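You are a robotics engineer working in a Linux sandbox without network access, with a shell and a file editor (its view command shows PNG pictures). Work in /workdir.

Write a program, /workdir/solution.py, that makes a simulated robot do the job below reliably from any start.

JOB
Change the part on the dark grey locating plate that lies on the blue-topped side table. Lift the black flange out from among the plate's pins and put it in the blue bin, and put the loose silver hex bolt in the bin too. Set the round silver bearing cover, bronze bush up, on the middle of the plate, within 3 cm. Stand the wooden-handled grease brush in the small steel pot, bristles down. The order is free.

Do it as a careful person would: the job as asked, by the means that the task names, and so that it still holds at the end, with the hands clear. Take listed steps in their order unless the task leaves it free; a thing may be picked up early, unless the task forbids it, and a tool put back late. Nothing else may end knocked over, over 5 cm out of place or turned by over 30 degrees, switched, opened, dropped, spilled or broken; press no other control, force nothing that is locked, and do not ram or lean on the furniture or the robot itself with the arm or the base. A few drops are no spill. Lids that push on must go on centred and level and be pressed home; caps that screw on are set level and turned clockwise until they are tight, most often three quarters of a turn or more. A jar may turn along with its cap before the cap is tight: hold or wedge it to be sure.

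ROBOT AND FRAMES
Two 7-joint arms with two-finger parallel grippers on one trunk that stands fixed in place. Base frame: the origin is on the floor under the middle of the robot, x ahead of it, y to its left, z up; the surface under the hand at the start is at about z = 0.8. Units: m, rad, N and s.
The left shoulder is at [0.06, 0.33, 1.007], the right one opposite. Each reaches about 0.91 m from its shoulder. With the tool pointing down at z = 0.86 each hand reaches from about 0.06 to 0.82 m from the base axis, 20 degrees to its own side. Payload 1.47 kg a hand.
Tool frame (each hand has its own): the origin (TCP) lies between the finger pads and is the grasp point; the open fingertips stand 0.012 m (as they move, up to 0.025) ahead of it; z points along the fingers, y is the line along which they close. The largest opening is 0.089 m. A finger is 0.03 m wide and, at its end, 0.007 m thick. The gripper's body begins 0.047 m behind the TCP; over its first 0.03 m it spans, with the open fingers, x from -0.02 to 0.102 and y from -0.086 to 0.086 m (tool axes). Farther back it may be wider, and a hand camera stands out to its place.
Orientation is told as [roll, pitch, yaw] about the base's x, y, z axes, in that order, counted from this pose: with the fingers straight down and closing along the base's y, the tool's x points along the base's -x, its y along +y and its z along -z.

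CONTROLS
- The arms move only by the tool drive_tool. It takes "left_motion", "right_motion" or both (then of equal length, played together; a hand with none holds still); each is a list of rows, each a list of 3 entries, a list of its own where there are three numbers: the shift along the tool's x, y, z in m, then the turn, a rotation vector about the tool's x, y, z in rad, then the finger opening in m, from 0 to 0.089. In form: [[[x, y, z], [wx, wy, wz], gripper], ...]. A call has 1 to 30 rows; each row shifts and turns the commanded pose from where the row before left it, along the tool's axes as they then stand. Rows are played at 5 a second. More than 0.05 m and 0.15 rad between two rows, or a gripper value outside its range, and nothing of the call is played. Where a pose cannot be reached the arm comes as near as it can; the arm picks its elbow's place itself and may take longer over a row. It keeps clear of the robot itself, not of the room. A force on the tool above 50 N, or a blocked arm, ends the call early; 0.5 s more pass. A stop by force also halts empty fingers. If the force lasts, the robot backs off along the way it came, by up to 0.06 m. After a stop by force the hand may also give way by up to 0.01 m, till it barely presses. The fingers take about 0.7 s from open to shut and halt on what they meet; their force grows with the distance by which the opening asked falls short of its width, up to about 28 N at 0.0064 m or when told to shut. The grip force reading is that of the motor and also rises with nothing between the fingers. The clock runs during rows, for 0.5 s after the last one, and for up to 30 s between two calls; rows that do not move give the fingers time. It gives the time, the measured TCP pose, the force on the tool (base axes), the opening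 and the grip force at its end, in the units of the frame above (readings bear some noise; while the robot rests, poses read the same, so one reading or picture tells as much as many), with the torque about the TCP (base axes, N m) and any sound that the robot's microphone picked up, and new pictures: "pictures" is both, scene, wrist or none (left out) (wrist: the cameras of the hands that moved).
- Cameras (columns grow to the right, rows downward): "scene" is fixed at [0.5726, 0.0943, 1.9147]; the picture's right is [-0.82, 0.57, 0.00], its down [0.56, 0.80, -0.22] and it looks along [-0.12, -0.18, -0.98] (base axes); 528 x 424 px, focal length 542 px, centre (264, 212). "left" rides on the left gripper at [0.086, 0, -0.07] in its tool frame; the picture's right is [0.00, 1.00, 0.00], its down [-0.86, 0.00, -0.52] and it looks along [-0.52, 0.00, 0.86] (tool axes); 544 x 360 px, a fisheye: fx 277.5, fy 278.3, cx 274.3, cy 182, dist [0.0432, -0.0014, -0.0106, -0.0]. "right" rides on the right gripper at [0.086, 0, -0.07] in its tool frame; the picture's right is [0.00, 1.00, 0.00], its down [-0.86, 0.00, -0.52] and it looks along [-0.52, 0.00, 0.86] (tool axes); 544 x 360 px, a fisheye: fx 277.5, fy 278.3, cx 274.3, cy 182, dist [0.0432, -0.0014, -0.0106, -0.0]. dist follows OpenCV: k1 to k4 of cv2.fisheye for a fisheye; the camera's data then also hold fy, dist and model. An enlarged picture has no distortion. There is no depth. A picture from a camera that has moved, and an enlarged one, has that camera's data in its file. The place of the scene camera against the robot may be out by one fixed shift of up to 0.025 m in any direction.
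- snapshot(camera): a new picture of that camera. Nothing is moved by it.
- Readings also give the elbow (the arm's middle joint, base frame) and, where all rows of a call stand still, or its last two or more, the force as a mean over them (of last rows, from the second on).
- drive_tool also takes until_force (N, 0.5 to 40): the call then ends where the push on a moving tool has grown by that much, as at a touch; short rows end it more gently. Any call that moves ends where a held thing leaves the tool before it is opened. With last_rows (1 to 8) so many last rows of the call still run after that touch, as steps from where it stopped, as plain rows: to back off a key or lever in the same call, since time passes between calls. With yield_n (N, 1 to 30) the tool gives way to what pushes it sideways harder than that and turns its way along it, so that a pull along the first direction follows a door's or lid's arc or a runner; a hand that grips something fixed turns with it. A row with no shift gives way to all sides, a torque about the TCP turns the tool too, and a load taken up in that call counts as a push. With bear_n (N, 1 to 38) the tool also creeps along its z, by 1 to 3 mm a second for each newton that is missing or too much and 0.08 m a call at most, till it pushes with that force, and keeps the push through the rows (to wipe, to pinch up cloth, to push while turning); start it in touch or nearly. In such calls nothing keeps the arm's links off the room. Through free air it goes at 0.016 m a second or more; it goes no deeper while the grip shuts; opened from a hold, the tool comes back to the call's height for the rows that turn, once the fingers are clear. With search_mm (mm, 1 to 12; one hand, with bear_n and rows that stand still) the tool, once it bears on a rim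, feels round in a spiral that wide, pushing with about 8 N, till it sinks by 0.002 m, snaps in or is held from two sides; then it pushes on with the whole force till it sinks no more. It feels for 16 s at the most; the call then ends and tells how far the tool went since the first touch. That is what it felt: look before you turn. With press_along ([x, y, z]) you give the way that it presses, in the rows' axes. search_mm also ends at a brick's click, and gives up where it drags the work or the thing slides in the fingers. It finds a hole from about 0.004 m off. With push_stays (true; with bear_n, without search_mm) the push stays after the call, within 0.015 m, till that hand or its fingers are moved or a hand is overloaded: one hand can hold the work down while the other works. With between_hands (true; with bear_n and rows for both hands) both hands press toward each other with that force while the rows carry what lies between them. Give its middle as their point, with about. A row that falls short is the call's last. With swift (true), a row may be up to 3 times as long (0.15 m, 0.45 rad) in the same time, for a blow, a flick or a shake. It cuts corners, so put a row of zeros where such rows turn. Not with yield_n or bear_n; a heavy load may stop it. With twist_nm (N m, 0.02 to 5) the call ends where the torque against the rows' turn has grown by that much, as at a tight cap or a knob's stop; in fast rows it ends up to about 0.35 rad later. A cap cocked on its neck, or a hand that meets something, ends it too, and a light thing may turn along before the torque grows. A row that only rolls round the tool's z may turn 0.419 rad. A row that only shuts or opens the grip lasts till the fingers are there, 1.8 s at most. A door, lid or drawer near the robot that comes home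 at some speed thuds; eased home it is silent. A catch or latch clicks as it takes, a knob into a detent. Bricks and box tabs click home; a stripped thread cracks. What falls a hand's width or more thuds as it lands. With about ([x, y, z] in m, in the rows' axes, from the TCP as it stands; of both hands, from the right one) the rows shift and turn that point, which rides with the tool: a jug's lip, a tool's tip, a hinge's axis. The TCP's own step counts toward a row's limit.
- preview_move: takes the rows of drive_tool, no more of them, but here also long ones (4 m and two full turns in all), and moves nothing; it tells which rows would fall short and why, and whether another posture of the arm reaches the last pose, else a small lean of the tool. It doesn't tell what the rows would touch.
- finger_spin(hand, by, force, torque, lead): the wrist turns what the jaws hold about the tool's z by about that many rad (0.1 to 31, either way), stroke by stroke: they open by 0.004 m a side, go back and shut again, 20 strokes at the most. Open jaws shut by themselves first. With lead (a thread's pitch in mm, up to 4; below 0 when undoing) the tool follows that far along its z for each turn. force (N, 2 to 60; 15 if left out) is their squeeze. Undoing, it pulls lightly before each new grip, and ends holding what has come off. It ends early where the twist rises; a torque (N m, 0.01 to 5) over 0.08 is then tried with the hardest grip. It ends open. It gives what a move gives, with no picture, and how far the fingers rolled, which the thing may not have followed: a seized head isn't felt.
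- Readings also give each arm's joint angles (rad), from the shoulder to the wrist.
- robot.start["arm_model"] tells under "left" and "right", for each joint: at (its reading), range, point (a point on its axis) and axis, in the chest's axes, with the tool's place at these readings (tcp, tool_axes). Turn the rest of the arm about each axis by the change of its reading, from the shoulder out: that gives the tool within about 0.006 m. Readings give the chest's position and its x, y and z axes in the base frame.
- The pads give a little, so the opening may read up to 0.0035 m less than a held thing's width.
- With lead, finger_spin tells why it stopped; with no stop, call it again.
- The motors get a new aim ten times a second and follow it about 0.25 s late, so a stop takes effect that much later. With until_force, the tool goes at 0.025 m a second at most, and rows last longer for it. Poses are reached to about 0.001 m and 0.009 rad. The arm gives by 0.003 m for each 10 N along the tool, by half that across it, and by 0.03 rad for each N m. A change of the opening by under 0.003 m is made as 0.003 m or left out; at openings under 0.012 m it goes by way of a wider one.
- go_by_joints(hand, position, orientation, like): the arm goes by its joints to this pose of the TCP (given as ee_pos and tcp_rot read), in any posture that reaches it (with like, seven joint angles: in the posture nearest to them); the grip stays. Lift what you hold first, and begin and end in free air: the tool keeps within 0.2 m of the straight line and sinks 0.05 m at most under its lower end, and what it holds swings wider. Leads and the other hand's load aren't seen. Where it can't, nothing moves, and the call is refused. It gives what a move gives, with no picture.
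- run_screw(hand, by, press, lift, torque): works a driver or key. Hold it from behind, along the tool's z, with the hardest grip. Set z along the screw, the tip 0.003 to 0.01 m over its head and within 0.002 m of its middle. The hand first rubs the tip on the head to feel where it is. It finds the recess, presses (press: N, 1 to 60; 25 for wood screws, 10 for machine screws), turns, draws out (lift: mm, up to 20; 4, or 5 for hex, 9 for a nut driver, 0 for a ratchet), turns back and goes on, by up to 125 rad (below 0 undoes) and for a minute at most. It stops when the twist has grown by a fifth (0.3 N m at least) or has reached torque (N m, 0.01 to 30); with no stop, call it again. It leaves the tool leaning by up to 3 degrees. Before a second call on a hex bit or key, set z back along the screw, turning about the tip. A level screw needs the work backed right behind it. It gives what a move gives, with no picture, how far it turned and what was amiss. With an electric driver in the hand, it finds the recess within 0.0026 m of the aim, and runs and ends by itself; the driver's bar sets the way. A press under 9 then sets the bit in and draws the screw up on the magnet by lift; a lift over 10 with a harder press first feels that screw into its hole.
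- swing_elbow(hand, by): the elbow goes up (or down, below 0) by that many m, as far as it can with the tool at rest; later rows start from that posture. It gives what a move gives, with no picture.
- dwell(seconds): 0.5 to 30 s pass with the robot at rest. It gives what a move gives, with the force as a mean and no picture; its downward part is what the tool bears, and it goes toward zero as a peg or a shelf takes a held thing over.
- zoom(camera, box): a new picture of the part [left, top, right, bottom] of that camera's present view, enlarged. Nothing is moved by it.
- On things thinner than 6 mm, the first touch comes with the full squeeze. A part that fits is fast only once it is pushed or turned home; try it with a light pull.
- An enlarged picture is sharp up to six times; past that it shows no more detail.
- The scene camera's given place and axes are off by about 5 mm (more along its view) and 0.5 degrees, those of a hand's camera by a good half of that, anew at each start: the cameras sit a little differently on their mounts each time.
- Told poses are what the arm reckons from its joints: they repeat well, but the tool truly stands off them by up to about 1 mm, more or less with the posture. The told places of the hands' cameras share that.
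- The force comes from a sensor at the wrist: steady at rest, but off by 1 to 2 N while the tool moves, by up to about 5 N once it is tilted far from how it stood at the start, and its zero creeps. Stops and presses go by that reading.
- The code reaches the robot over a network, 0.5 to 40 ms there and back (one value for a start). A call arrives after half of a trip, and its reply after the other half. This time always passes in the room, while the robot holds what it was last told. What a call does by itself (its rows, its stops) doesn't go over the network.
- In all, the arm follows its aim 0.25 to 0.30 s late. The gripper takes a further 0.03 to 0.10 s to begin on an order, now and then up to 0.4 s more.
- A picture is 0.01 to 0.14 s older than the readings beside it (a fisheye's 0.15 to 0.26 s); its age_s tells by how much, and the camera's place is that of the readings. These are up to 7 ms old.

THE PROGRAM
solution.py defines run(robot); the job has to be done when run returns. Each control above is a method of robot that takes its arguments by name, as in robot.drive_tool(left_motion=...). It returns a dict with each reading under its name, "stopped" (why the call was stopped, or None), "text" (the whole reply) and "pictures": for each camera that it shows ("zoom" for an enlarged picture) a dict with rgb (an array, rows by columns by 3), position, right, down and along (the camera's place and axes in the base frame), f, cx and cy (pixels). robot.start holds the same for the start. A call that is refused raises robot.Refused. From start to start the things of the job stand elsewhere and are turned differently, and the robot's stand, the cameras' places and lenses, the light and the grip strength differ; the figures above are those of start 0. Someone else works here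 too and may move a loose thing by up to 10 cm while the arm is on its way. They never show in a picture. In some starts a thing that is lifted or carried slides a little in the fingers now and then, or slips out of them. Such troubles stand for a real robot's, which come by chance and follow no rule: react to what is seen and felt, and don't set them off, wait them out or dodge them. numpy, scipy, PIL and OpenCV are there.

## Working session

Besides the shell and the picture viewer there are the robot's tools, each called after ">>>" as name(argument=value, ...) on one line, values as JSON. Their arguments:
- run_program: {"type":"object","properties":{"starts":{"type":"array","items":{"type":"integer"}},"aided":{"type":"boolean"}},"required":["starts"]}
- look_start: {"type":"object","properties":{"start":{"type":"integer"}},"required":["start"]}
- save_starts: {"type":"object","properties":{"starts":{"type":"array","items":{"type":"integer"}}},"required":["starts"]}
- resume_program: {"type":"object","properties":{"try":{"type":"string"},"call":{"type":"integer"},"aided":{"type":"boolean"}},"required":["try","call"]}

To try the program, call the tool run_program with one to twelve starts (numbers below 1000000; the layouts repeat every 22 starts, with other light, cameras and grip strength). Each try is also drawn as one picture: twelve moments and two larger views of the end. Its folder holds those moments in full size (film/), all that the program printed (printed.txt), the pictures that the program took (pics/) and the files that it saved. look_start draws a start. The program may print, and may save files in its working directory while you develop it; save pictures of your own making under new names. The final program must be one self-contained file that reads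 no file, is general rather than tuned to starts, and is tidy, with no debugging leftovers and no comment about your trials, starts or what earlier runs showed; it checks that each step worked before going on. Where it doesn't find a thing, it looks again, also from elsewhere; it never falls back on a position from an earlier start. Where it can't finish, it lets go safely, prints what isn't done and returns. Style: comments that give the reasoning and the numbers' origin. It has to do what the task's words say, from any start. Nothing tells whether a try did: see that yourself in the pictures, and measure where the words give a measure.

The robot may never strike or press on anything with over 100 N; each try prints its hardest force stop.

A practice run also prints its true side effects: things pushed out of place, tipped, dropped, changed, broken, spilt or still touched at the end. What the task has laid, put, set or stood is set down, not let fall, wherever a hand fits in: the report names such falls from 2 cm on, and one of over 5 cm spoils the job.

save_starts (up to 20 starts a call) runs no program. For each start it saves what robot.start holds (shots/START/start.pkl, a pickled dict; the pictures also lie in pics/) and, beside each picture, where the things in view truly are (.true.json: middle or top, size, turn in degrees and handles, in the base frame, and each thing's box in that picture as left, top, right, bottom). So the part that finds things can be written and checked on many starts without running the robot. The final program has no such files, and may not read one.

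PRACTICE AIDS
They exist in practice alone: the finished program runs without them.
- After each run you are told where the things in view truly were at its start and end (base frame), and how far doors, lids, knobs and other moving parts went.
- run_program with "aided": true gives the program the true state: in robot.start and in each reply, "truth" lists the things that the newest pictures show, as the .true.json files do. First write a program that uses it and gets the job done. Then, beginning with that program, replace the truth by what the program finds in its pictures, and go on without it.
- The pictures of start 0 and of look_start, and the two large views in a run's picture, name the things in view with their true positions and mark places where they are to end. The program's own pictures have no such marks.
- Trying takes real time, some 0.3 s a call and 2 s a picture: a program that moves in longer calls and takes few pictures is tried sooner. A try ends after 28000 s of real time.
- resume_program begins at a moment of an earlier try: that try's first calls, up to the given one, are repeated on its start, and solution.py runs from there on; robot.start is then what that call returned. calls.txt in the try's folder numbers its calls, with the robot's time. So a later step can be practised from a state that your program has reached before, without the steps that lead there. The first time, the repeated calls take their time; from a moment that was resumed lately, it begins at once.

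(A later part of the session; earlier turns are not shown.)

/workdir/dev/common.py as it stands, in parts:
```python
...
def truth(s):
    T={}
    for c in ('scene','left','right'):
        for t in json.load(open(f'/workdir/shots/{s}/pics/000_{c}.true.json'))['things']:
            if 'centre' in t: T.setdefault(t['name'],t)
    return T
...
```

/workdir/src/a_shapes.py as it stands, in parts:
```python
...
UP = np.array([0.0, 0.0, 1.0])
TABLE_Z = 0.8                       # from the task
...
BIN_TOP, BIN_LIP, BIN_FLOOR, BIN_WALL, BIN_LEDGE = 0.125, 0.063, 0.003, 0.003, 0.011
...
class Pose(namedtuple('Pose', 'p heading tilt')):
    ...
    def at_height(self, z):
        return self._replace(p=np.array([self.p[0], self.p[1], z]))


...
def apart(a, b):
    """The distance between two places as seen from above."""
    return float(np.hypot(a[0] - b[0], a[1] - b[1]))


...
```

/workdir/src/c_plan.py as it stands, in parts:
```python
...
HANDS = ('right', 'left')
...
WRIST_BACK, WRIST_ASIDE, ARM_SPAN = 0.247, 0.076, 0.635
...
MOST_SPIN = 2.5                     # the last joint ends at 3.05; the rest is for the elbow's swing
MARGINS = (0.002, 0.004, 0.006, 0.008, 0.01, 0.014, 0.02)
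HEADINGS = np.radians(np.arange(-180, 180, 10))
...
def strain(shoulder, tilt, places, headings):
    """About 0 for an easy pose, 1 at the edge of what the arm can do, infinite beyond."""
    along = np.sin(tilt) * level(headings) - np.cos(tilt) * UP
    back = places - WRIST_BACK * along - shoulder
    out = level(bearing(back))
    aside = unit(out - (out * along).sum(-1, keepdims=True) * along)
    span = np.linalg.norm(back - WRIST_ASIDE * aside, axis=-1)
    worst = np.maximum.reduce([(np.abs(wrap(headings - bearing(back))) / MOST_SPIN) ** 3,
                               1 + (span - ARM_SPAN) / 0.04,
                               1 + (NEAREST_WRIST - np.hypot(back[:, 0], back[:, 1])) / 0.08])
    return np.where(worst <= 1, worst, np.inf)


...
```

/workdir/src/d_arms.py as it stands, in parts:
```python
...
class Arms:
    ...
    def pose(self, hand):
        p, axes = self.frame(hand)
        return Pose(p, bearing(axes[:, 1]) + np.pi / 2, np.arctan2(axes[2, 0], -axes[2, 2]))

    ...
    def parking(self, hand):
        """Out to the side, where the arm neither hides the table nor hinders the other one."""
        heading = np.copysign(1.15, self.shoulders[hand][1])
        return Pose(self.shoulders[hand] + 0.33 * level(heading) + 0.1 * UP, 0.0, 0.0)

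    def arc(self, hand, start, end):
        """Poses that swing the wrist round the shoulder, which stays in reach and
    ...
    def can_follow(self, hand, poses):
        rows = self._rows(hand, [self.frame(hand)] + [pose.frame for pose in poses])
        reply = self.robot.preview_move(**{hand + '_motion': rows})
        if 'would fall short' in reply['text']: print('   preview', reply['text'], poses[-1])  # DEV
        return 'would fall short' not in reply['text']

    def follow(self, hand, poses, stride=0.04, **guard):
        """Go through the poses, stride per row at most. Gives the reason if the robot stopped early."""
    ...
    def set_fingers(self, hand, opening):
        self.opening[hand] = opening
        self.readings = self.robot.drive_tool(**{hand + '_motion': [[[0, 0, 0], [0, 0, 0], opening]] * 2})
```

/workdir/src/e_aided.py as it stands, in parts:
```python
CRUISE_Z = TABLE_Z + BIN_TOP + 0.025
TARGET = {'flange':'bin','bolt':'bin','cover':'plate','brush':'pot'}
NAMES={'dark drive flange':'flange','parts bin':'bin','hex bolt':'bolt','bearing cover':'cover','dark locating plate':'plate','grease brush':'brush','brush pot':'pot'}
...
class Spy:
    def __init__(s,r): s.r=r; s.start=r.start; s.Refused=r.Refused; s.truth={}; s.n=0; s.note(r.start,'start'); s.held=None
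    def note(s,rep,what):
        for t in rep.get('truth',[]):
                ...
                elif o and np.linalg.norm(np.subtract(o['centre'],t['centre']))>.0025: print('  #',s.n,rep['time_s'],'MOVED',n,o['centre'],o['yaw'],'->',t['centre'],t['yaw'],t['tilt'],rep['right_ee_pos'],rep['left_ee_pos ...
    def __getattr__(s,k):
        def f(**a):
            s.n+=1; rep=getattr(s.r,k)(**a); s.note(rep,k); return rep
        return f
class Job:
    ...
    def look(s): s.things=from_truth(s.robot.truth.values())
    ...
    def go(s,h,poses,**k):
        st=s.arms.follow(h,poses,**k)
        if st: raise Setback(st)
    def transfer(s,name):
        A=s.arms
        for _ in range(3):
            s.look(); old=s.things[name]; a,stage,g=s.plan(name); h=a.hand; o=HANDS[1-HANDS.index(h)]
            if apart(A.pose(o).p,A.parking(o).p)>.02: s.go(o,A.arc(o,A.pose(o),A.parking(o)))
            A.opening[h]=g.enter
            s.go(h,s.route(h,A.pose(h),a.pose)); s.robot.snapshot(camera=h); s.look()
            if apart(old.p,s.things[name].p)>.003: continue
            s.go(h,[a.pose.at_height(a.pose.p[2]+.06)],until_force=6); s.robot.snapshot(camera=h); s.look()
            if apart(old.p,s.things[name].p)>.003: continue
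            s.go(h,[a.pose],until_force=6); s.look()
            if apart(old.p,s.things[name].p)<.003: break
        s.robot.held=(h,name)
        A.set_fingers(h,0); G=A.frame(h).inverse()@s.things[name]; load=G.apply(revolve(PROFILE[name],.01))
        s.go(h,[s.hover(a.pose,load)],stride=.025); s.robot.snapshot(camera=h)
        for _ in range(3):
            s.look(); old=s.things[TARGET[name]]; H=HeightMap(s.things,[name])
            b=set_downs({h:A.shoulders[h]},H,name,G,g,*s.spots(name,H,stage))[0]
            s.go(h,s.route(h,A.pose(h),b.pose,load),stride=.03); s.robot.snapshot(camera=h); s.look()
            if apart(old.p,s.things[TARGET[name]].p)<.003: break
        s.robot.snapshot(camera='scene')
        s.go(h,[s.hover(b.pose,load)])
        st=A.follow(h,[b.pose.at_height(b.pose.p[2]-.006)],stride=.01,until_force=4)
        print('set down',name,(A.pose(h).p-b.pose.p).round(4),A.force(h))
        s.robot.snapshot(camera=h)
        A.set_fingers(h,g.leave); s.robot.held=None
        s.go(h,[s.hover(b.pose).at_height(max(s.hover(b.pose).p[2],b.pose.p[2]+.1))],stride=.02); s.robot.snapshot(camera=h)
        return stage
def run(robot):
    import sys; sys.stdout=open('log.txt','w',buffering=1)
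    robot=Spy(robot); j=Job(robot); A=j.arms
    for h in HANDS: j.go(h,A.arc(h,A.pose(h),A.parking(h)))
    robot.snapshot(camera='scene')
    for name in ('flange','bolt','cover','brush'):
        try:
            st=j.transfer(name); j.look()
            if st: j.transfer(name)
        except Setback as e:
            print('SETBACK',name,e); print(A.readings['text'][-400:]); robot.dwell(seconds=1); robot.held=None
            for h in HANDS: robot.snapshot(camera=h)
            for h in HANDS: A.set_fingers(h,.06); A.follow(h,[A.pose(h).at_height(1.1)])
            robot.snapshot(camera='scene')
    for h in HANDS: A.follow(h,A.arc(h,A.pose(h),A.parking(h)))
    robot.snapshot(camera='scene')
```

>>> run_program(starts=[0,1,9], aided=true)

```text
start 0: the program ran to its end; ended at 131 s after 99 calls; force stops 0; side effects: cover was dropped, not set down; bearing cover was let fall 9 cm into its place; picture: runs/005_start0/film.png
truly, at the start (base frame, m): dark drive flange middle [0.73, -0.05, 0.846], turned -90.0 degrees; parts bin middle [0.401, 0.117, 0.862], turned -94.0 degrees; hex bolt middle [0.326, -0.007, 0.807], turned -90.0 degrees; bearing cover middle [0.494, -0.15, 0.815], turned 99.0 degrees; dark locating plate middle [0.73, -0.05, 0.846], turned -90.0 degrees; grease brush middle [0.31, -0.155, 0.811], turned -90.0 degrees; brush pot top [0.289, -0.085, 0.804], turned 129.0 degrees; brush pot middle [0.289, -0.085, 0.84], turned 129.0 degrees; bronze bush of cover one middle [0.494, -0.15, 0.834], slid to 0.0 (shut 0.0, open 0.014)
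truly, at the end (base frame, m): dark drive flange middle [0.437, 0.115, 0.836], turned -65.0 degrees; parts bin middle [0.401, 0.117, 0.862], turned -94.0 degrees; hex bolt middle [0.382, 0.003, 0.807], turned 47.0 degrees; bearing cover middle [0.495, -0.158, 0.815], turned 85.0 degrees; dark locating plate middle [0.73, -0.05, 0.846], turned -90.0 degrees; grease brush middle [0.31, -0.155, 0.811], turned -90.0 degrees; brush pot top [0.289, -0.085, 0.804], turned 129.0 degrees
truly, parts that move: bronze bush of cover one slides from 0 (shut) to 14 (open) mm: 0 at the start, 0 to 0 on the way, 0 at the end

start 1: the program ran to its end; ended at 190 s after 126 calls; force stops 0; side effects: none; picture: runs/005_start1/film.png
truly, at the start (base frame, m): dark drive flange middle [0.78, -0.05, 0.846], turned -90.0 degrees; parts bin middle [0.511, 0.217, 0.862], turned -14.0 degrees; hex bolt middle [0.376, -0.007, 0.807], turned -90.0 degrees; bearing cover middle [0.542, -0.203, 0.815], turned 16.0 degrees; dark locating plate middle [0.78, -0.05, 0.846], turned -90.0 degrees; grease brush middle [0.36, -0.155, 0.811], turned -90.0 degrees; brush pot top [0.591, 0.014, 0.804], turned 152.0 degrees; bronze bush of cover one middle [0.542, -0.203, 0.834], slid to 0.0 (shut 0.0, open 0.014); brush pot middle [0.591, 0.014, 0.84], turned 152.0 degrees
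truly, at the end (base frame, m): dark drive flange middle [0.506, 0.182, 0.836], turned -75.0 degrees; parts bin middle [0.511, 0.217, 0.862], turned -14.0 degrees; hex bolt middle [0.483, -0.053, 0.807], turned 112.0 degrees; bearing cover middle [0.78, -0.049, 0.829], turned 31.0 degrees; dark locating plate middle [0.78, -0.05, 0.846], turned -90.0 degrees; grease brush middle [0.592, 0.012, 0.886], turned -151.0 degrees; brush pot top [0.591, 0.014, 0.804], turned 152.0 degrees
truly, parts that move: bronze bush of cover one slides from 0 (shut) to 14 (open) mm: 0 at the start, 0 to 0 on the way, 0 at the end

start 9: the program ran to its end; ended at 169 s after 103 calls; force stops 0; side effects: none; picture: runs/005_start9/film.png
truly, at the start (base frame, m): dark drive flange middle [0.83, -0.1, 0.846], turned -90.0 degrees; parts bin middle [0.49, 0.154, 0.862], turned -25.0 degrees; hex bolt middle [0.426, -0.057, 0.807], turned -90.0 degrees; bearing cover middle [0.613, -0.26, 0.815], turned 12.0 degrees; dark locating plate middle [0.83, -0.1, 0.846], turned -90.0 degrees; grease brush middle [0.41, -0.205, 0.811], turned -90.0 degrees; brush pot top [0.53, -0.042, 0.804], turned 139.0 degrees; brush pot middle [0.53, -0.042, 0.84], turned 139.0 degrees
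truly, at the end (base frame, m): dark drive flange middle [0.505, 0.188, 0.836], turned -115.0 degrees; parts bin middle [0.49, 0.154, 0.862], turned -25.0 degrees; hex bolt middle [0.459, 0.079, 0.811], turned 160.0 degrees; bearing cover middle [0.829, -0.1, 0.829], turned 26.0 degrees; dark locating plate middle [0.83, -0.1, 0.846], turned -90.0 degrees; grease brush middle [0.53, -0.044, 0.886], turned -142.0 degrees; brush pot top [0.53, -0.042, 0.804], turned 139.0 degrees
truly, parts that move: bronze bush of cover one slides from 0 (shut) to 14 (open) mm: 0 at the start, 0 to 0 on the way, 0 at the end
```

```bash
cd /workdir/runs; cut -c1-260 005_start0/log.txt; for s in 1 9; do echo == $s; grep -v ' held ' 005_start$s/log.txt | cut -c1-260; done
```

```text
   preview right hand would fall short: row 7, 9, 10 (row 7: the arm is stretched; short by 0.013 m and 0.0 rad; another posture of the arm reaches the last pose) Pose(p=array([0.44150857, 0.11834549, 0.857     ]), heading=np.float64(0.6981317007977318), tilt=
plan flange False right 0.02 0.008 [ 20.  14. 130.  14.] [0.415 0.123 0.857]
  # 8 20.0 MOVED flange [0.73, -0.05, 0.846] -90.0 -> [0.702, -0.076, 0.846] -92.0 0 [0.7358, -0.0478, 0.9274] [0.1937, 0.631, 1.1071]
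plan flange False right 0.02 0.008 [20.  8. 40.  8.] [0.442 0.118 0.857]
  # 16 29.1 held flange [-0.009 -0.     0.021] 0 [0.7076, -0.0744, 0.8679] 0.0477 [-2.0, -1.9, 0.6] 
  # 17 32.0 held flange [-0.01   0.     0.025] 0 [0.7078, -0.0738, 1.004] 0.0462 [-0.1, -0.3, -12.6] 
  # 19 36.4 held flange [-0.01  -0.     0.025] 1 [0.4419, 0.1173, 1.0029] 0.0462 [0.1, -0.2, -12.1] 
  # 22 37.2 held flange [-0.009 -0.     0.025] 1 [0.4416, 0.1185, 1.0042] 0.0462 [-0.1, 0.0, -12.2] 
  # 23 43.8 held flange [-0.009  0.     0.026] 0 [0.4413, 0.1189, 0.8627] 0.0462 [0.3, -0.1, -10.8] stopped in row 17 (right hand): the force on the tool changed by as much as was asked; the commanded pose now 
set down flange [-0.0003  0.0009  0.0052] [  0.3  -0.1 -10.8]
  # 25 45.8 held flange [-0.009  0.     0.024] 0 [0.4413, 0.1189, 0.8615] 0.0551 [0.0, 0.0, 0.6] 
plan bolt True right 0.002 0.02 [450.   0.  30.   0.] [ 0.405 -0.05   0.826]
  # 34 60.1 held bolt [-0.    -0.001  0.017] 94 [0.3255, -0.0068, 0.8245] 0.0492 [0.1, 0.1, 0.4] 
  # 35 62.5 held bolt [ 0.    -0.001  0.017] 94 [0.3266, -0.0073, 0.9758] 0.0492 [0.0, -0.1, -0.4] 
  # 37 65.4 held bolt [0.    0.    0.017] 94 [0.4049, -0.0489, 0.9773] 0.0492 [0.1, -0.1, -0.5] 
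  # 40 66.2 held bolt [-0.001 -0.     0.017] 94 [0.4046, -0.049, 0.976] 0.0492 [0.2, -0.1, -0.4] 
  # 41 73.4 held bolt [ 0.    -0.     0.017] 94 [0.405, -0.0494, 0.8245] 0.0492 [0.0, 0.1, 0.9] stopped in row 18 (right hand): the force on the tool changed by as much as was asked; the commanded pose now 
set down bolt [ 0.      0.0001 -0.0019] [0.  0.1 0.9]
  # 43 74.6 held bolt [-0.     0.     0.018] 95 [0.405, -0.0495, 0.8245] 0.0577 [-0.1, -0.1, 0.3] 
   preview left hand would fall short: row 7, 8, 9, 10 (row 7: the arm would meet the other arm; short by 0.061 m and 0.07 rad; another posture of the arm reaches the last pose) Pose(p=array([0.33148296, 0.11883596, 0.83440769]), heading=np.float64(-0.34906585
plan bolt False right 0.014 0.006 [301.  15. -20.  15.] [0.331 0.119 0.834]
  # 53 89.9 held bolt [-0.019 -0.     0.021] 95 [0.4122, -0.0584, 0.8326] 0.0178 [-0.1, -0.7, 3.5] 
  # 54 92.2 held bolt [-0.018 -0.001  0.021] 95 [0.4098, -0.0599, 0.9823] 0.0166 [-0.2, -0.5, -1.3] 
  # 56 94.1 held bolt [-0.049  0.027  0.171] 95 [0.3969, 0.0266, 0.9845] 0.0 [-0.2, -0.6, -0.7] stopped in row 7 (right hand): the held thing left the tool; the commanded pose is now the measured one
SETBACK bolt stopped in row 7 (right hand): the held thing left the tool; the commanded pose is now the measured one
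t_joint angles: [1.049, 0.021, -0.127, 1.993, -0.288, 1.098, 1.501]
right_elbow: [0.0951, -0.2829, 1.2988]
right joints allow a turn about the tool's z of: [1.571, -4.538]
chest position: [-0.0001, -0.0001, 1.007]
chest axes: [[1.0, 0.0, 0.0], [0.0, 1.0, 0.0001], [0.0, -0.0001, 1.0]]
heard: thud
stopped in row 7 (right hand): the held thing left the tool; the commanded pose is now the measured one
  # 57 95.6 held bolt [-0.05   0.027  0.171] 95 [0.3971, 0.0267, 0.9846] 0.0 [-0.2, -0.7, -0.9] 
plan cover False right 0.02 0.02 [20. 20. 20. 20.] [ 0.73  -0.05   0.851]
  # 71 111.4 held cover [-0.008  0.     0.021] 0 [0.4944, -0.1498, 0.837] 0.0507 [0.2, 0.0, 0.4] 
  # 72 113.5 held cover [-0.057  0.008  0.152] 0 [0.4927, -0.15, 0.9776] 0.0 [0.0, -0.1, -0.2] stopped in row 8 (right hand): the held thing left the tool; the commanded pose is now the measured one
SETBACK cover stopped in row 8 (right hand): the held thing left the tool; the commanded pose is now the measured one
rce: 19.5
right_joint angles: [0.932, -0.271, -0.513, 2.375, -0.25, 0.661, 0.232]
right_elbow: [0.0601, -0.3731, 1.3021]
right joints allow a turn about the tool's z of: [2.967, -3.84]
chest position: [-0.0001, 0.0001, 1.007]
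chest axes: [[1.0, 0.0, 0.0], [0.0, 1.0, -0.0001], [0.0, 0.0001, 1.0]]
stopped in row 8 (right hand): the held thing left the tool; the commanded pose is now the measured one
  # 73 115.0 held cover [-0.057  0.008  0.152] 0 [0.4927, -0.15, 0.9776] 0.0 [0.1, -0.2, 0.2] 
   preview left hand would fall short: row 13, 14, 15, 16 (row 13: the arm would meet the other arm; short by 0.019 m and 0.192 rad; no clear posture reaches the last pose from here; it does with the tool turned by [0.052, -0.471, -0.244] rad about the base ax
   preview left hand would fall short: row 13, 14, 15, 16 (row 13: the arm would meet the other arm; short by 0.029 m and 0.262 rad; another posture of the arm reaches the last pose) Pose(p=array([ 0.28240143, -0.10312943,  0.93360969]), heading=np.float64(-1.
   preview left hand would fall short: row 13, 14, 15, 16 (row 13: the arm would meet the other arm; short by 0.024 m and 0.227 rad; another posture of the arm reaches the last pose) Pose(p=array([ 0.289     , -0.10306037,  0.9235093 ]), heading=np.float64(-1.
   preview left hand would fall short: row 12, 13, 14, 15, 16 (row 12: the arm would meet the other arm; short by 0.055 m and 0.314 rad; another posture of the arm reaches the last pose) Pose(p=array([ 0.56660898, -0.03616495,  0.9345093 ]), heading=np.float64
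   preview left hand would fall short: row 11, 12, 13, 14, 15, 16 (row 11: the arm would meet the other arm; short by 0.003 m and 0.017 rad; another posture of the arm reaches the last pose) Pose(p=array([ 0.56660898, -0.03616495,  0.9195093 ]), heading=np.flo
   preview left hand would fall short: row 13, 14, 15, 16 (row 13: the arm would meet the other arm; short by 0.068 m and 0.384 rad; no clear posture reaches the last pose from here; it does with the tool turned by [-0.105, -0.122, -0.192] rad about the base a
   preview left hand would fall short: row 11, 12, 13, 14, 15, 16 (row 11: the arm would meet the other arm; short by 0.016 m and 0.105 rad; another posture of the arm reaches the last pose) Pose(p=array([ 0.56740126, -0.03522075,  0.91460969]), heading=np.flo
   preview left hand would fall short: row 13, 14, 15, 16 (row 13: the arm would meet the other arm; short by 0.087 m and 0.471 rad; another posture of the arm reaches the last pose) Pose(p=array([ 0.54236881, -0.06505327,  0.92778322]), heading=np.float64(-2.
SETBACK brush no plan
, 0.352, -2.792]
right_force: [-0.2, -0.3, 0.1]
right_moment: [0.03, -0.02, 0.01]
right_width: 0.0603
right_grip_force: 0.1
right_joint angles: [0.916, -0.347, -0.436, 2.089, -0.22, 1.025, 0.209]
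right_elbow: [0.0441, -0.3871, 1.2992]
left joints allow a turn about the tool's z of: [3.316, -4.363]
chest position: [-0.0001, 0.0, 1.007]
chest axes: [[1.0, 0.0, 0.0], [0.0, 1.0, 0.0], [0.0, 0.0, 1.0]]
== 1
   preview right hand would fall short: row 9 (row 9: the arm is stretched; short by 0.02 m and 0.0 rad; another posture of the arm reaches the last pose) Pose(p=array([0.51330874, 0.18361782, 0.857     ]), heading=np.float64(0.5235987755982988), tilt=np.float
plan flange True right 0.02 0.02 [20. 27. 30. 27.] [ 0.5   -0.062  0.854]
set down flange [-0.0003 -0.0004 -0.0008] [  0.2  -0.3 -10.8]
   preview left hand would fall short: row 7, 8, 9, 10 (row 7: the arm would meet the other arm; short by 0.018 m and 0.017 rad; another posture of the arm reaches the last pose) Pose(p=array([0.52490534, 0.25493065, 0.857     ]), heading=np.float64(0.52359877
plan flange False right 0.02 0.01 [ 30.   8. -10.   8.] [0.511 0.18  0.857]
set down flange [ 0.0008 -0.0004  0.0022] [  0.3   0.1 -10.2]
   preview left hand would fall short: row 6, 7, 8, 9, 10, 11, 12, 13, 14, 15, 16 (row 6: the arm would meet the other arm; short by 0.142 m and 0.0 rad; no clear posture reaches the last pose from here; it does with the tool turned by [0.017, -0.262, 0.0] rad
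plan bolt True right 0.02 0.02 [360.   0.  60.   0.] [0.456 0.005 0.828]
set down bolt [ 0.0004 -0.0001 -0.0019] [ 0.2 -0.3  0.2]
   preview left hand would fall short: row 8, 9 (row 8: the arm would meet the other arm; short by 0.094 m and 0.0 rad; another posture of the arm reaches the last pose) Pose(p=array([0.51581236, 0.26285374, 0.8355279 ]), heading=np.float64(1.5707963267948966)
   preview left hand would fall short: row 7, 8, 9, 10, 11, 12, 13, 14, 15, 16 (row 7: the arm would meet the other arm; short by 0.079 m and 0.209 rad; no clear posture reaches the last pose from here; it does with the tool turned by [0.052, -0.524, 0.0] rad 
plan bolt True right 0.02 0.02 [35. 15. 30. 15.] [ 0.489 -0.045  0.831]
set down bolt [ 0.0003 -0.0004  0.0051] [-0.1 -0.4  0.8]
plan cover False right 0.02 0.02 [10. 20. 20. 20.] [ 0.78  -0.05   0.851]
set down cover [-0.0002  0.0011  0.0016] [ 0.1 -0.2 -1.7]
   preview left hand would fall short: row 6, 7, 8, 9, 10, 11, 12, 13, 14, 15, 16 (row 6: the arm would meet the other arm; short by 0.006 m and 0.0 rad; no clear posture reaches the last pose from here; it does with the tool turned by [-0.175, -0.297, -0.401]
   preview left hand would fall short: row 7, 8, 9, 10, 11, 12, 13, 14, 15, 16 (row 7: the arm would meet the other arm; short by 0.182 m and 0.087 rad; no clear posture reaches the last pose from here; it does with the tool turned by [0.227, -0.14, 0.0] rad a
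   preview left hand would fall short: row 7, 8, 9, 10, 11, 12, 13, 14, 15, 16 (row 7: the arm would meet the other arm; short by 0.168 m and 0.122 rad; no clear posture reaches the last pose from here; it does with the tool turned by [-0.192, -0.349, -0.332] 
   preview left hand would fall short: row 7, 8, 9, 10, 11, 12, 13, 14, 15, 16 (row 7: the arm would meet the other arm; short by 0.157 m and 0.122 rad; no clear posture reaches the last pose from here; it does with the tool turned by [-0.192, -0.349, -0.332] 
   preview left hand would fall short: row 7, 8, 9, 10, 11, 12, 13, 14, 15, 16 (row 7: the arm would meet the other arm; short by 0.17 m and 0.035 rad; no clear posture reaches the last pose from here; it does with the tool turned by [-0.052, -0.07, -0.244] ra
   preview left hand would fall short: row 7, 8, 9, 10, 11, 12, 13, 14, 15, 16 (row 7: the arm would meet the other arm; short by 0.179 m and 0.052 rad; no clear posture reaches the last pose from here; it does with the tool turned by [-0.052, -0.07, -0.244] r
   preview left hand would fall short: row 7, 8, 9, 10, 11, 12, 13, 14, 15, 16 (row 7: the arm would meet the other arm; short by 0.184 m and 0.122 rad; no clear posture reaches the last pose from here; it does with the tool turned by [-0.175, -0.297, -0.401] 
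plan brush False right 0.02 0.014 [360.  20. -60. -70.] [ 0.601 -0.003  0.916]
set down brush [ 0.0001 -0.      0.0007] [ 0.5 -0.4  1.1]
== 9
plan flange True right 0.02 0.02 [20. 34.  0. 34.] [ 0.621 -0.125  0.854]
set down flange [0.0009 0.0003 0.0007] [-0.3 -0.5 -9.9]
plan flange False right 0.02 0.008 [20.  8. 20.  8.] [0.511 0.189 0.857]
set down flange [-0.0004  0.0005  0.011 ] [  0.6   0.3 -10.3]
plan bolt False right 0.02 0.006 [360.  15.  80.  15.] [0.458 0.092 0.834]
set down bolt [-0.001  -0.0003  0.0041] [0.4 0.3 0.4]
plan cover False right 0.02 0.014 [10. 28. 20. 28.] [ 0.83  -0.1    0.852]
set down cover [-0.0005  0.0002  0.0005] [ 0.3 -0.6 -1.8]
   preview left hand would fall short: row 6, 7, 8, 9, 10, 11, 12, 13, 14, 15, 16 (row 6: the arm would meet the other arm; short by 0.009 m and 0.0 rad; no clear posture reaches the last pose from here; it does with the tool turned by [-0.436, 0.052, -0.279] 
   preview left hand would fall short: row 6, 7, 8, 9, 10, 11, 12, 13, 14, 15, 16 (row 6: the arm would meet the other arm; short by 0.003 m and 0.0 rad; no clear posture reaches the last pose from here; it does with the tool turned by [-0.175, -0.209, -0.454]
   preview left hand would fall short: row 6, 7, 8, 9, 10, 11, 12, 13, 14, 15, 16 (row 6: the arm would meet the other arm; short by 0.011 m and 0.0 rad; no clear posture reaches the last pose from here) Pose(p=array([ 0.52096982, -0.05764074,  0.9385093 ]), h
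   preview left hand would fall short: row 6, 7, 8, 9, 10, 11, 12, 13, 14, 15, 16 (row 6: the arm would meet the other arm; short by 0.008 m and 0.0 rad; another posture of the arm reaches the last pose) Pose(p=array([ 0.54383505, -0.03039102,  0.9235093 ]), h
   preview left hand would fall short: row 7, 8, 9, 10, 11, 12, 13, 14, 15, 16 (row 7: the arm would meet the other arm; short by 0.199 m and 0.052 rad; no clear posture reaches the last pose from here; it does with the tool turned by [0.192, -0.175, 0.0] rad 
   preview left hand would fall short: row 7, 8, 9, 10, 11, 12, 13, 14, 15, 16 (row 7: the arm would meet the other arm; short by 0.194 m and 0.052 rad; no clear posture reaches the last pose from here; it does with the tool turned by [0.192, -0.175, 0.0] rad 
   preview left hand would fall short: row 6, 7, 8, 9, 10, 11, 12, 13, 14, 15, 16 (row 6: the arm would meet the other arm; short by 0.006 m and 0.0 rad; no clear posture reaches the last pose from here) Pose(p=array([ 0.52035353, -0.05870817,  0.91860969]), h
plan brush False right 0.02 0.014 [360.  20. -50. -70.] [ 0.542 -0.057  0.916]
set down brush [-0.0007  0.0011  0.0009] [ 1.  -0.1  0.5]
```

```bash
cd /workdir/src; grep 'held flange' ../runs/005_start9/log.txt | tail -7 | cut -c1-130; python3 - <<'E'
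s=open('c_plan.py').read()
s=s.replace("""    span = np.linalg.norm(back - WRIST_ASIDE * aside, axis=-1)
""","""    span = np.linalg.norm(back - WRIST_ASIDE * aside + (CRUISE_Z - TABLE_Z) * UP, axis=-1)      # longest on the way in
""").replace("MARGINS = (","CRUISE_Z = TABLE_Z + BIN_TOP + 0.02         # hand and load cross the table above this\nMARGINS = (")
open('c_plan.py','w').write(s)
s=open('d_arms.py').read()
s=s.replace("print('   preview', reply['text'], poses[-1])","print('   preview', reply['text'][:130], np.degrees(poses[-1][1:]).round())")
open('d_arms.py','w').write(s)
s=open('e_aided.py').read()
s=s.replace("CRUISE_Z = TABLE_Z + BIN_TOP + 0.025\n","")
s=s.replace("s.note(rep,k); return rep","s.note(rep,k); s.keep(rep); return rep").replace("    def __getattr__","""    def keep(s,rep):
        import pickle
        if 'time_s' in rep and 'left_ee_pos' in rep: s.last={k:v for k,v in rep.items() if k not in('pictures','text','truth')}
        for c,p in rep.get('pictures',{}).items():
            with open('pics.pkl','ab') as f: pickle.dump(dict(n=s.n,cam=c,pic=p,truth=dict(s.truth),fresh=[t['name'] for t in rep.get('truth',[])],readings=s.last,held=s.held),f)
    def __getattr__""").replace("s.held=None\n    def note","s.held=None; s.last=None\n    def note")
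s=s.replace("A.set_fingers(h,0); G=","A.set_fingers(h,0); A.set_fingers(h,0); G=").replace("stride=.01,until_force=4","stride=.01,until_force=10 if name=='flange' else 4")
s=s[:s.index("    for h in HANDS: j.go(h,A.arc")]+'''    def park():
        for h in HANDS:
            if apart(A.pose(h).p,A.parking(h).p)>.02: A.follow(h,[A.pose(h).at_height(max(1.05,A.pose(h).p[2]))]+A.arc(h,A.pose(h).at_height(max(1.05,A.pose(h).p[2])),A.parking(h)))
        robot.snapshot(camera='scene')
    def mosaic():
        for u in (0,264):
            for v in (0,212): robot.zoom(camera='scene',box=[u,v,u+264,v+212])
    park(); mosaic()
    for name in ('flange','bolt','cover','brush'):
        for k in range(4):
            try:
                st=j.transfer(name); park(); j.look()
                if not st: break
            except Setback as e:
                print('SETBACK',name,str(e)[:80]); robot.dwell(seconds=1); robot.held=None
                for h in HANDS:
                    if apart(A.pose(h).p,A.parking(h).p)>.02: robot.snapshot(camera=h); A.set_fingers(h,.06)
                park(); print(robot.truth[name])
    mosaic()
'''
open('e_aided.py','w').write(s)
E
cat a_shapes.py c_plan.py d_arms.py e_aided.py > ../solution.py
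```

```text
  # 19 42.1 held flange [-0.017 -0.     0.015] 0 [0.6218, -0.1251, 0.8544] 0.0553 [0.4, -0.3, 0.1] 
  # 28 54.7 held flange [-0.009  0.     0.02 ] 0 [0.6212, -0.1227, 0.853] 0.0475 [0.3, 0.3, -0.3] 
  # 29 57.9 held flange [-0.009  0.     0.023] 0 [0.6215, -0.1219, 1.0035] 0.0464 [0.3, 0.1, -12.5] 
  # 31 61.6 held flange [-0.009  0.001  0.027] 1 [0.5111, 0.1897, 1.0017] 0.0464 [0.1, -0.3, -12.8] 
  # 34 63.2 held flange [-0.01  0.    0.03] 1 [0.5103, 0.188, 1.0044] 0.0464 [0.2, -0.2, -12.4] 
  # 35 69.8 held flange [-0.01  -0.     0.031] 0 [0.51, 0.1895, 0.8676] 0.0464 [0.6, 0.3, -10.3] stopped in row 17 (right hand): t
  # 37 71.9 held flange [-0.01   0.     0.029] 0 [0.5101, 0.19, 0.8662] 0.0553 [0.4, -0.3, -0.1] 
```

>>> run_program(starts=[0,2,3,5,7,8,11,14,16,20], aided=true)

```text
start 0: the program ran to its end; ended at 227 s after 141 calls; force stops 0; side effects: none; picture: runs/006_start0/film.png
truly, at the start (base frame, m): dark drive flange middle [0.73, -0.05, 0.846], turned -90.0 degrees; parts bin middle [0.401, 0.117, 0.862], turned -94.0 degrees; hex bolt middle [0.326, -0.007, 0.807], turned -90.0 degrees; bearing cover middle [0.494, -0.15, 0.815], turned 99.0 degrees; dark locating plate middle [0.73, -0.05, 0.846], turned -90.0 degrees; grease brush middle [0.31, -0.155, 0.811], turned -90.0 degrees; brush pot top [0.289, -0.085, 0.804], turned 129.0 degrees; brush pot middle [0.289, -0.085, 0.84], turned 129.0 degrees; bronze bush of cover one middle [0.494, -0.15, 0.834], slid to 0.0 (shut 0.0, open 0.014)
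truly, at the end (base frame, m): dark drive flange middle [0.436, 0.115, 0.836], turned -35.0 degrees; parts bin middle [0.401, 0.117, 0.862], turned -94.0 degrees; hex bolt middle [0.387, 0.01, 0.807], turned -64.0 degrees; bearing cover middle [0.73, -0.049, 0.829], turned 96.0 degrees; dark locating plate middle [0.73, -0.05, 0.846], turned -90.0 degrees; grease brush middle [0.478, -0.065, 0.882], turned 145.0 degrees; brush pot top [0.289, -0.085, 0.804], turned 129.0 degrees
truly, parts that move: bronze bush of cover one slides from 0 (shut) to 14 (open) mm: 0 at the start, 0 to 0 on the way, 0 at the end

start 2: the program ran to its end; ended at 279 s after 166 calls; force stops 0; side effects: bin blue was pushed out of place; flange was dropped, not set down; dark drive flange was let fall 11 cm into its place; picture: runs/006_start2/film.png
truly, at the start (base frame, m): dark drive flange middle [0.78, -0.1, 0.846], turned -90.0 degrees; parts bin middle [0.481, 0.119, 0.862], turned 98.0 degrees; hex bolt middle [0.376, -0.057, 0.807], turned -90.0 degrees; bearing cover middle [0.574, -0.046, 0.815], turned 179.0 degrees; dark locating plate middle [0.78, -0.1, 0.846], turned -90.0 degrees; grease brush middle [0.36, -0.205, 0.811], turned -90.0 degrees; brush pot top [0.51, -0.135, 0.804], turned -6.0 degrees; brush pot middle [0.51, -0.135, 0.84], turned -6.0 degrees; bronze bush of cover one middle [0.574, -0.046, 0.834], slid to 0.0 (shut 0.0, open 0.014)
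truly, at the end (base frame, m): dark drive flange middle [0.424, 0.077, 0.832], turned 37.0 degrees; parts bin middle [0.422, 0.226, 0.862], turned 90.0 degrees; hex bolt middle [0.423, 0.217, 0.811], turned -180.0 degrees; bearing cover middle [0.779, -0.1, 0.829], turned 162.0 degrees; dark locating plate middle [0.78, -0.1, 0.846], turned -90.0 degrees; grease brush middle [0.507, -0.134, 0.886], turned 114.0 degrees; brush pot top [0.51, -0.135, 0.804], turned -6.0 degrees
truly, parts that move: bronze bush of cover one slides from 0 (shut) to 14 (open) mm: 0 at the start, 0 to 0 on the way, 0 at the end

start 3: the program ran to its end; ended at 242 s after 144 calls; force stops 0; side effects: none; picture: runs/006_start3/film.png
truly, at the start (base frame, m): dark drive flange middle [0.78, -0.05, 0.846], turned -90.0 degrees; parts bin middle [0.45, 0.208, 0.862], turned 153.0 degrees; hex bolt middle [0.376, -0.007, 0.807], turned -90.0 degrees; bearing cover middle [0.585, -0.181, 0.815], turned -57.0 degrees; dark locating plate middle [0.78, -0.05, 0.846], turned -90.0 degrees; grease brush middle [0.36, -0.155, 0.811], turned -90.0 degrees; brush pot top [0.541, -0.055, 0.804], turned 85.0 degrees; brush pot middle [0.541, -0.055, 0.84], turned 85.0 degrees; bronze bush of cover one middle [0.585, -0.181, 0.834], slid to 0.0 (shut 0.0, open 0.014)
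truly, at the end (base frame, m): dark drive flange middle [0.435, 0.176, 0.836], turned -37.0 degrees; parts bin middle [0.45, 0.208, 0.862], turned 153.0 degrees; hex bolt middle [0.468, 0.267, 0.811], turned -55.0 degrees; bearing cover middle [0.78, -0.051, 0.829], turned -27.0 degrees; dark locating plate middle [0.78, -0.05, 0.846], turned -90.0 degrees; grease brush middle [0.54, -0.057, 0.886], turned -29.0 degrees; brush pot top [0.541, -0.055, 0.804], turned 85.0 degrees
truly, parts that move: bronze bush of cover one slides from 0 (shut) to 14 (open) mm: 0 at the start, 0 to 0 on the way, 0 at the end

start 5: the program ran to its end; ended at 228 s after 131 calls; force stops 0; side effects: none; picture: runs/006_start5/film.png
truly, at the start (base frame, m): dark drive flange middle [0.73, -0.1, 0.846], turned -90.0 degrees; parts bin middle [0.37, 0.117, 0.862], turned -49.0 degrees; hex bolt middle [0.326, -0.057, 0.807], turned -90.0 degrees; bearing cover middle [0.478, -0.271, 0.815], turned 113.0 degrees; dark locating plate middle [0.73, -0.1, 0.846], turned -90.0 degrees; grease brush middle [0.31, -0.205, 0.811], turned -90.0 degrees; brush pot top [0.534, -0.132, 0.804], turned -141.0 degrees; brush pot middle [0.534, -0.132, 0.84], turned -141.0 degrees; bronze bush of cover one middle [0.478, -0.271, 0.834], slid to 0.0 (shut 0.0, open 0.014)
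truly, at the end (base frame, m): dark drive flange middle [0.4, 0.139, 0.836], turned -116.0 degrees; parts bin middle [0.37, 0.117, 0.862], turned -49.0 degrees; hex bolt middle [0.307, 0.065, 0.811], turned -22.0 degrees; bearing cover middle [0.731, -0.099, 0.829], turned 123.0 degrees; dark locating plate middle [0.73, -0.1, 0.846], turned -90.0 degrees; grease brush middle [0.535, -0.128, 0.886], turned -15.0 degrees; brush pot top [0.534, -0.132, 0.804], turned -141.0 degrees
truly, parts that move: bronze bush of cover one slides from 0 (shut) to 14 (open) mm: 0 at the start, 0 to 0 on the way, 0 at the end

start 7: the program ran to its end; ended at 166 s after 101 calls; force stops 0; side effects: none; picture: runs/006_start7/film.png
truly, at the start (base frame, m): dark drive flange middle [0.73, -0.1, 0.846], turned -90.0 degrees; parts bin middle [0.452, 0.16, 0.862], turned -34.0 degrees; hex bolt middle [0.326, -0.057, 0.807], turned -90.0 degrees; bearing cover middle [0.506, -0.226, 0.815], turned 87.0 degrees; dark locating plate middle [0.73, -0.1, 0.846], turned -90.0 degrees; grease brush middle [0.31, -0.205, 0.811], turned -90.0 degrees; brush pot top [0.464, -0.099, 0.804], turned 111.0 degrees; brush pot middle [0.464, -0.099, 0.84], turned 111.0 degrees; bronze bush of cover one middle [0.506, -0.226, 0.834], slid to 0.0 (shut 0.0, open 0.014)
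truly, at the end (base frame, m): dark drive flange middle [0.475, 0.19, 0.836], turned -95.0 degrees; parts bin middle [0.452, 0.16, 0.862], turned -34.0 degrees; hex bolt middle [0.415, 0.113, 0.811], turned -33.0 degrees; bearing cover middle [0.731, -0.101, 0.829], turned 96.0 degrees; dark locating plate middle [0.73, -0.1, 0.846], turned -90.0 degrees; grease brush middle [0.461, -0.1, 0.886], turned 130.0 degrees; brush pot top [0.464, -0.099, 0.804], turned 111.0 degrees
truly, parts that move: bronze bush of cover one slides from 0 (shut) to 14 (open) mm: 0 at the start, 0 to 0 on the way, 0 at the end

start 8: the program ran to its end; ended at 226 s after 138 calls; force stops 0; side effects: none; picture: runs/006_start8/film.png
truly, at the start (base frame, m): dark drive flange middle [0.78, -0.05, 0.846], turned -90.0 degrees; parts bin middle [0.488, 0.222, 0.862], turned 108.0 degrees; hex bolt middle [0.376, -0.007, 0.807], turned -90.0 degrees; bearing cover middle [0.572, -0.213, 0.815], turned 104.0 degrees; dark locating plate middle [0.78, -0.05, 0.846], turned -90.0 degrees; grease brush middle [0.36, -0.155, 0.811], turned -90.0 degrees; brush pot top [0.567, -0.033, 0.804], turned -143.0 degrees; bronze bush of cover one middle [0.572, -0.213, 0.834], slid to 0.0 (shut 0.0, open 0.014); brush pot middle [0.567, -0.033, 0.84], turned -143.0 degrees
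truly, at the end (base frame, m): dark drive flange middle [0.455, 0.209, 0.836], turned -75.0 degrees; parts bin middle [0.488, 0.222, 0.862], turned 108.0 degrees; hex bolt middle [0.545, 0.231, 0.811], turned -34.0 degrees; bearing cover middle [0.779, -0.05, 0.829], turned 151.0 degrees; dark locating plate middle [0.78, -0.05, 0.846], turned -90.0 degrees; grease brush middle [0.566, -0.035, 0.886], turned 132.0 degrees; brush pot top [0.567, -0.033, 0.804], turned -143.0 degrees
truly, parts that move: bronze bush of cover one slides from 0 (shut) to 14 (open) mm: 0 at the start, 0 to 0 on the way, 0 at the end

start 11: the program ran to its end; ended at 290 s after 179 calls; force stops 0; side effects: none; picture: runs/006_start11/film.png
truly, at the start (base frame, m): dark drive flange middle [0.78, -0.05, 0.846], turned -90.0 degrees; parts bin middle [0.5, 0.167, 0.862], turned -138.0 degrees; hex bolt middle [0.376, -0.007, 0.807], turned -90.0 degrees; bearing cover middle [0.403, -0.234, 0.815], turned 103.0 degrees; dark locating plate middle [0.78, -0.05, 0.846], turned -90.0 degrees; grease brush middle [0.36, -0.155, 0.811], turned -90.0 degrees; brush pot top [0.606, -0.195, 0.804], turned 30.0 degrees; bronze bush of cover one middle [0.403, -0.234, 0.834], slid to 0.0 (shut 0.0, open 0.014); brush pot middle [0.606, -0.195, 0.84], turned 30.0 degrees
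truly, at the end (base frame, m): dark drive flange middle [0.478, 0.196, 0.836], turned -25.0 degrees; parts bin middle [0.5, 0.167, 0.862], turned -138.0 degrees; hex bolt middle [0.434, -0.052, 0.807], turned 71.0 degrees; bearing cover middle [0.778, -0.052, 0.829], turned 88.0 degrees; dark locating plate middle [0.78, -0.05, 0.846], turned -90.0 degrees; grease brush middle [0.608, -0.197, 0.886], turned -160.0 degrees; brush pot top [0.606, -0.195, 0.804], turned 30.0 degrees
truly, parts that move: bronze bush of cover one slides from 0 (shut) to 14 (open) mm: 0 at the start, 0 to 0 on the way, 0 at the end

start 14: the program ran to its end; ended at 191 s after 114 calls; force stops 0; side effects: none; picture: runs/006_start14/film.png
truly, at the start (base frame, m): dark drive flange middle [0.73, -0.1, 0.846], turned -90.0 degrees; parts bin middle [0.425, 0.148, 0.862], turned 60.0 degrees; hex bolt middle [0.326, -0.057, 0.807], turned -90.0 degrees; bearing cover middle [0.431, -0.104, 0.815], turned -14.0 degrees; dark locating plate middle [0.73, -0.1, 0.846], turned -90.0 degrees; grease brush middle [0.31, -0.205, 0.811], turned -90.0 degrees; brush pot top [0.552, -0.126, 0.804], turned 97.0 degrees; bronze bush of cover one middle [0.431, -0.104, 0.834], slid to 0.0 (shut 0.0, open 0.014); brush pot middle [0.552, -0.126, 0.84], turned 97.0 degrees
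truly, at the end (base frame, m): dark drive flange middle [0.397, 0.171, 0.836], turned -7.0 degrees; parts bin middle [0.425, 0.148, 0.862], turned 60.0 degrees; hex bolt middle [0.473, 0.109, 0.811], turned 22.0 degrees; bearing cover middle [0.73, -0.101, 0.829], turned -25.0 degrees; dark locating plate middle [0.73, -0.1, 0.846], turned -90.0 degrees; grease brush middle [0.549, -0.128, 0.886], turned 110.0 degrees
truly, parts that move: bronze bush of cover one slides from 0 (shut) to 14 (open) mm: 0 at the start, 0 to 0 on the way, 0 at the end

start 16: the program ran to its end; ended at 218 s after 137 calls; force stops 0; side effects: screw was dropped, not set down; hex bolt was let fall 14 cm into its place; picture: runs/006_start16/film.png
truly, at the start (base frame, m): dark drive flange middle [0.78, -0.05, 0.846], turned -90.0 degrees; parts bin middle [0.401, 0.172, 0.862], turned 164.0 degrees; hex bolt middle [0.376, -0.007, 0.807], turned -90.0 degrees; bearing cover middle [0.573, -0.102, 0.815], turned 31.0 degrees; dark locating plate middle [0.78, -0.05, 0.846], turned -90.0 degrees; grease brush middle [0.36, -0.155, 0.811], turned -90.0 degrees; brush pot top [0.453, -0.081, 0.804], turned -82.0 degrees; brush pot middle [0.453, -0.081, 0.84], turned -82.0 degrees; bronze bush of cover one middle [0.573, -0.102, 0.834], slid to 0.0 (shut 0.0, open 0.014)
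truly, at the end (base frame, m): dark drive flange middle [0.391, 0.139, 0.836], turned -75.0 degrees; parts bin middle [0.401, 0.172, 0.862], turned 164.0 degrees; hex bolt middle [0.586, 0.239, 0.807], turned 127.0 degrees; bearing cover middle [0.78, -0.05, 0.829], turned 2.0 degrees; dark locating plate middle [0.78, -0.05, 0.846], turned -90.0 degrees; grease brush middle [0.455, -0.079, 0.886], turned -50.0 degrees; brush pot top [0.453, -0.081, 0.804], turned -82.0 degrees
truly, parts that move: bronze bush of cover one slides from 0 (shut) to 14 (open) mm: 0 at the start, 0 to 0 on the way, 0 at the end

start 20: the program ran to its end; ended at 244 s after 142 calls; force stops 0; side effects: none; picture: runs/006_start20/film.png
truly, at the start (base frame, m): dark drive flange middle [0.78, -0.05, 0.846], turned -90.0 degrees; parts bin middle [0.459, 0.104, 0.862], turned -90.0 degrees; hex bolt middle [0.376, -0.007, 0.807], turned -90.0 degrees; bearing cover middle [0.53, -0.207, 0.815], turned -12.0 degrees; dark locating plate middle [0.78, -0.05, 0.846], turned -90.0 degrees; grease brush middle [0.36, -0.155, 0.811], turned -90.0 degrees; brush pot top [0.535, -0.048, 0.804], turned 85.0 degrees; bronze bush of cover one middle [0.53, -0.207, 0.834], slid to 0.0 (shut 0.0, open 0.014); brush pot middle [0.535, -0.048, 0.84], turned 85.0 degrees
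truly, at the end (base frame, m): dark drive flange middle [0.487, 0.106, 0.836], turned 15.0 degrees; parts bin middle [0.459, 0.104, 0.862], turned -90.0 degrees; hex bolt middle [0.401, 0.105, 0.811], turned 124.0 degrees; bearing cover middle [0.78, -0.05, 0.829], turned 29.0 degrees; dark locating plate middle [0.78, -0.05, 0.846], turned -90.0 degrees; grease brush middle [0.534, -0.051, 0.886], turned 131.0 degrees; brush pot top [0.535, -0.048, 0.804], turned 85.0 degrees
truly, parts that move: bronze bush of cover one slides from 0 (shut) to 14 (open) mm: 0 at the start, 0 to 0 on the way, 0 at the end
```

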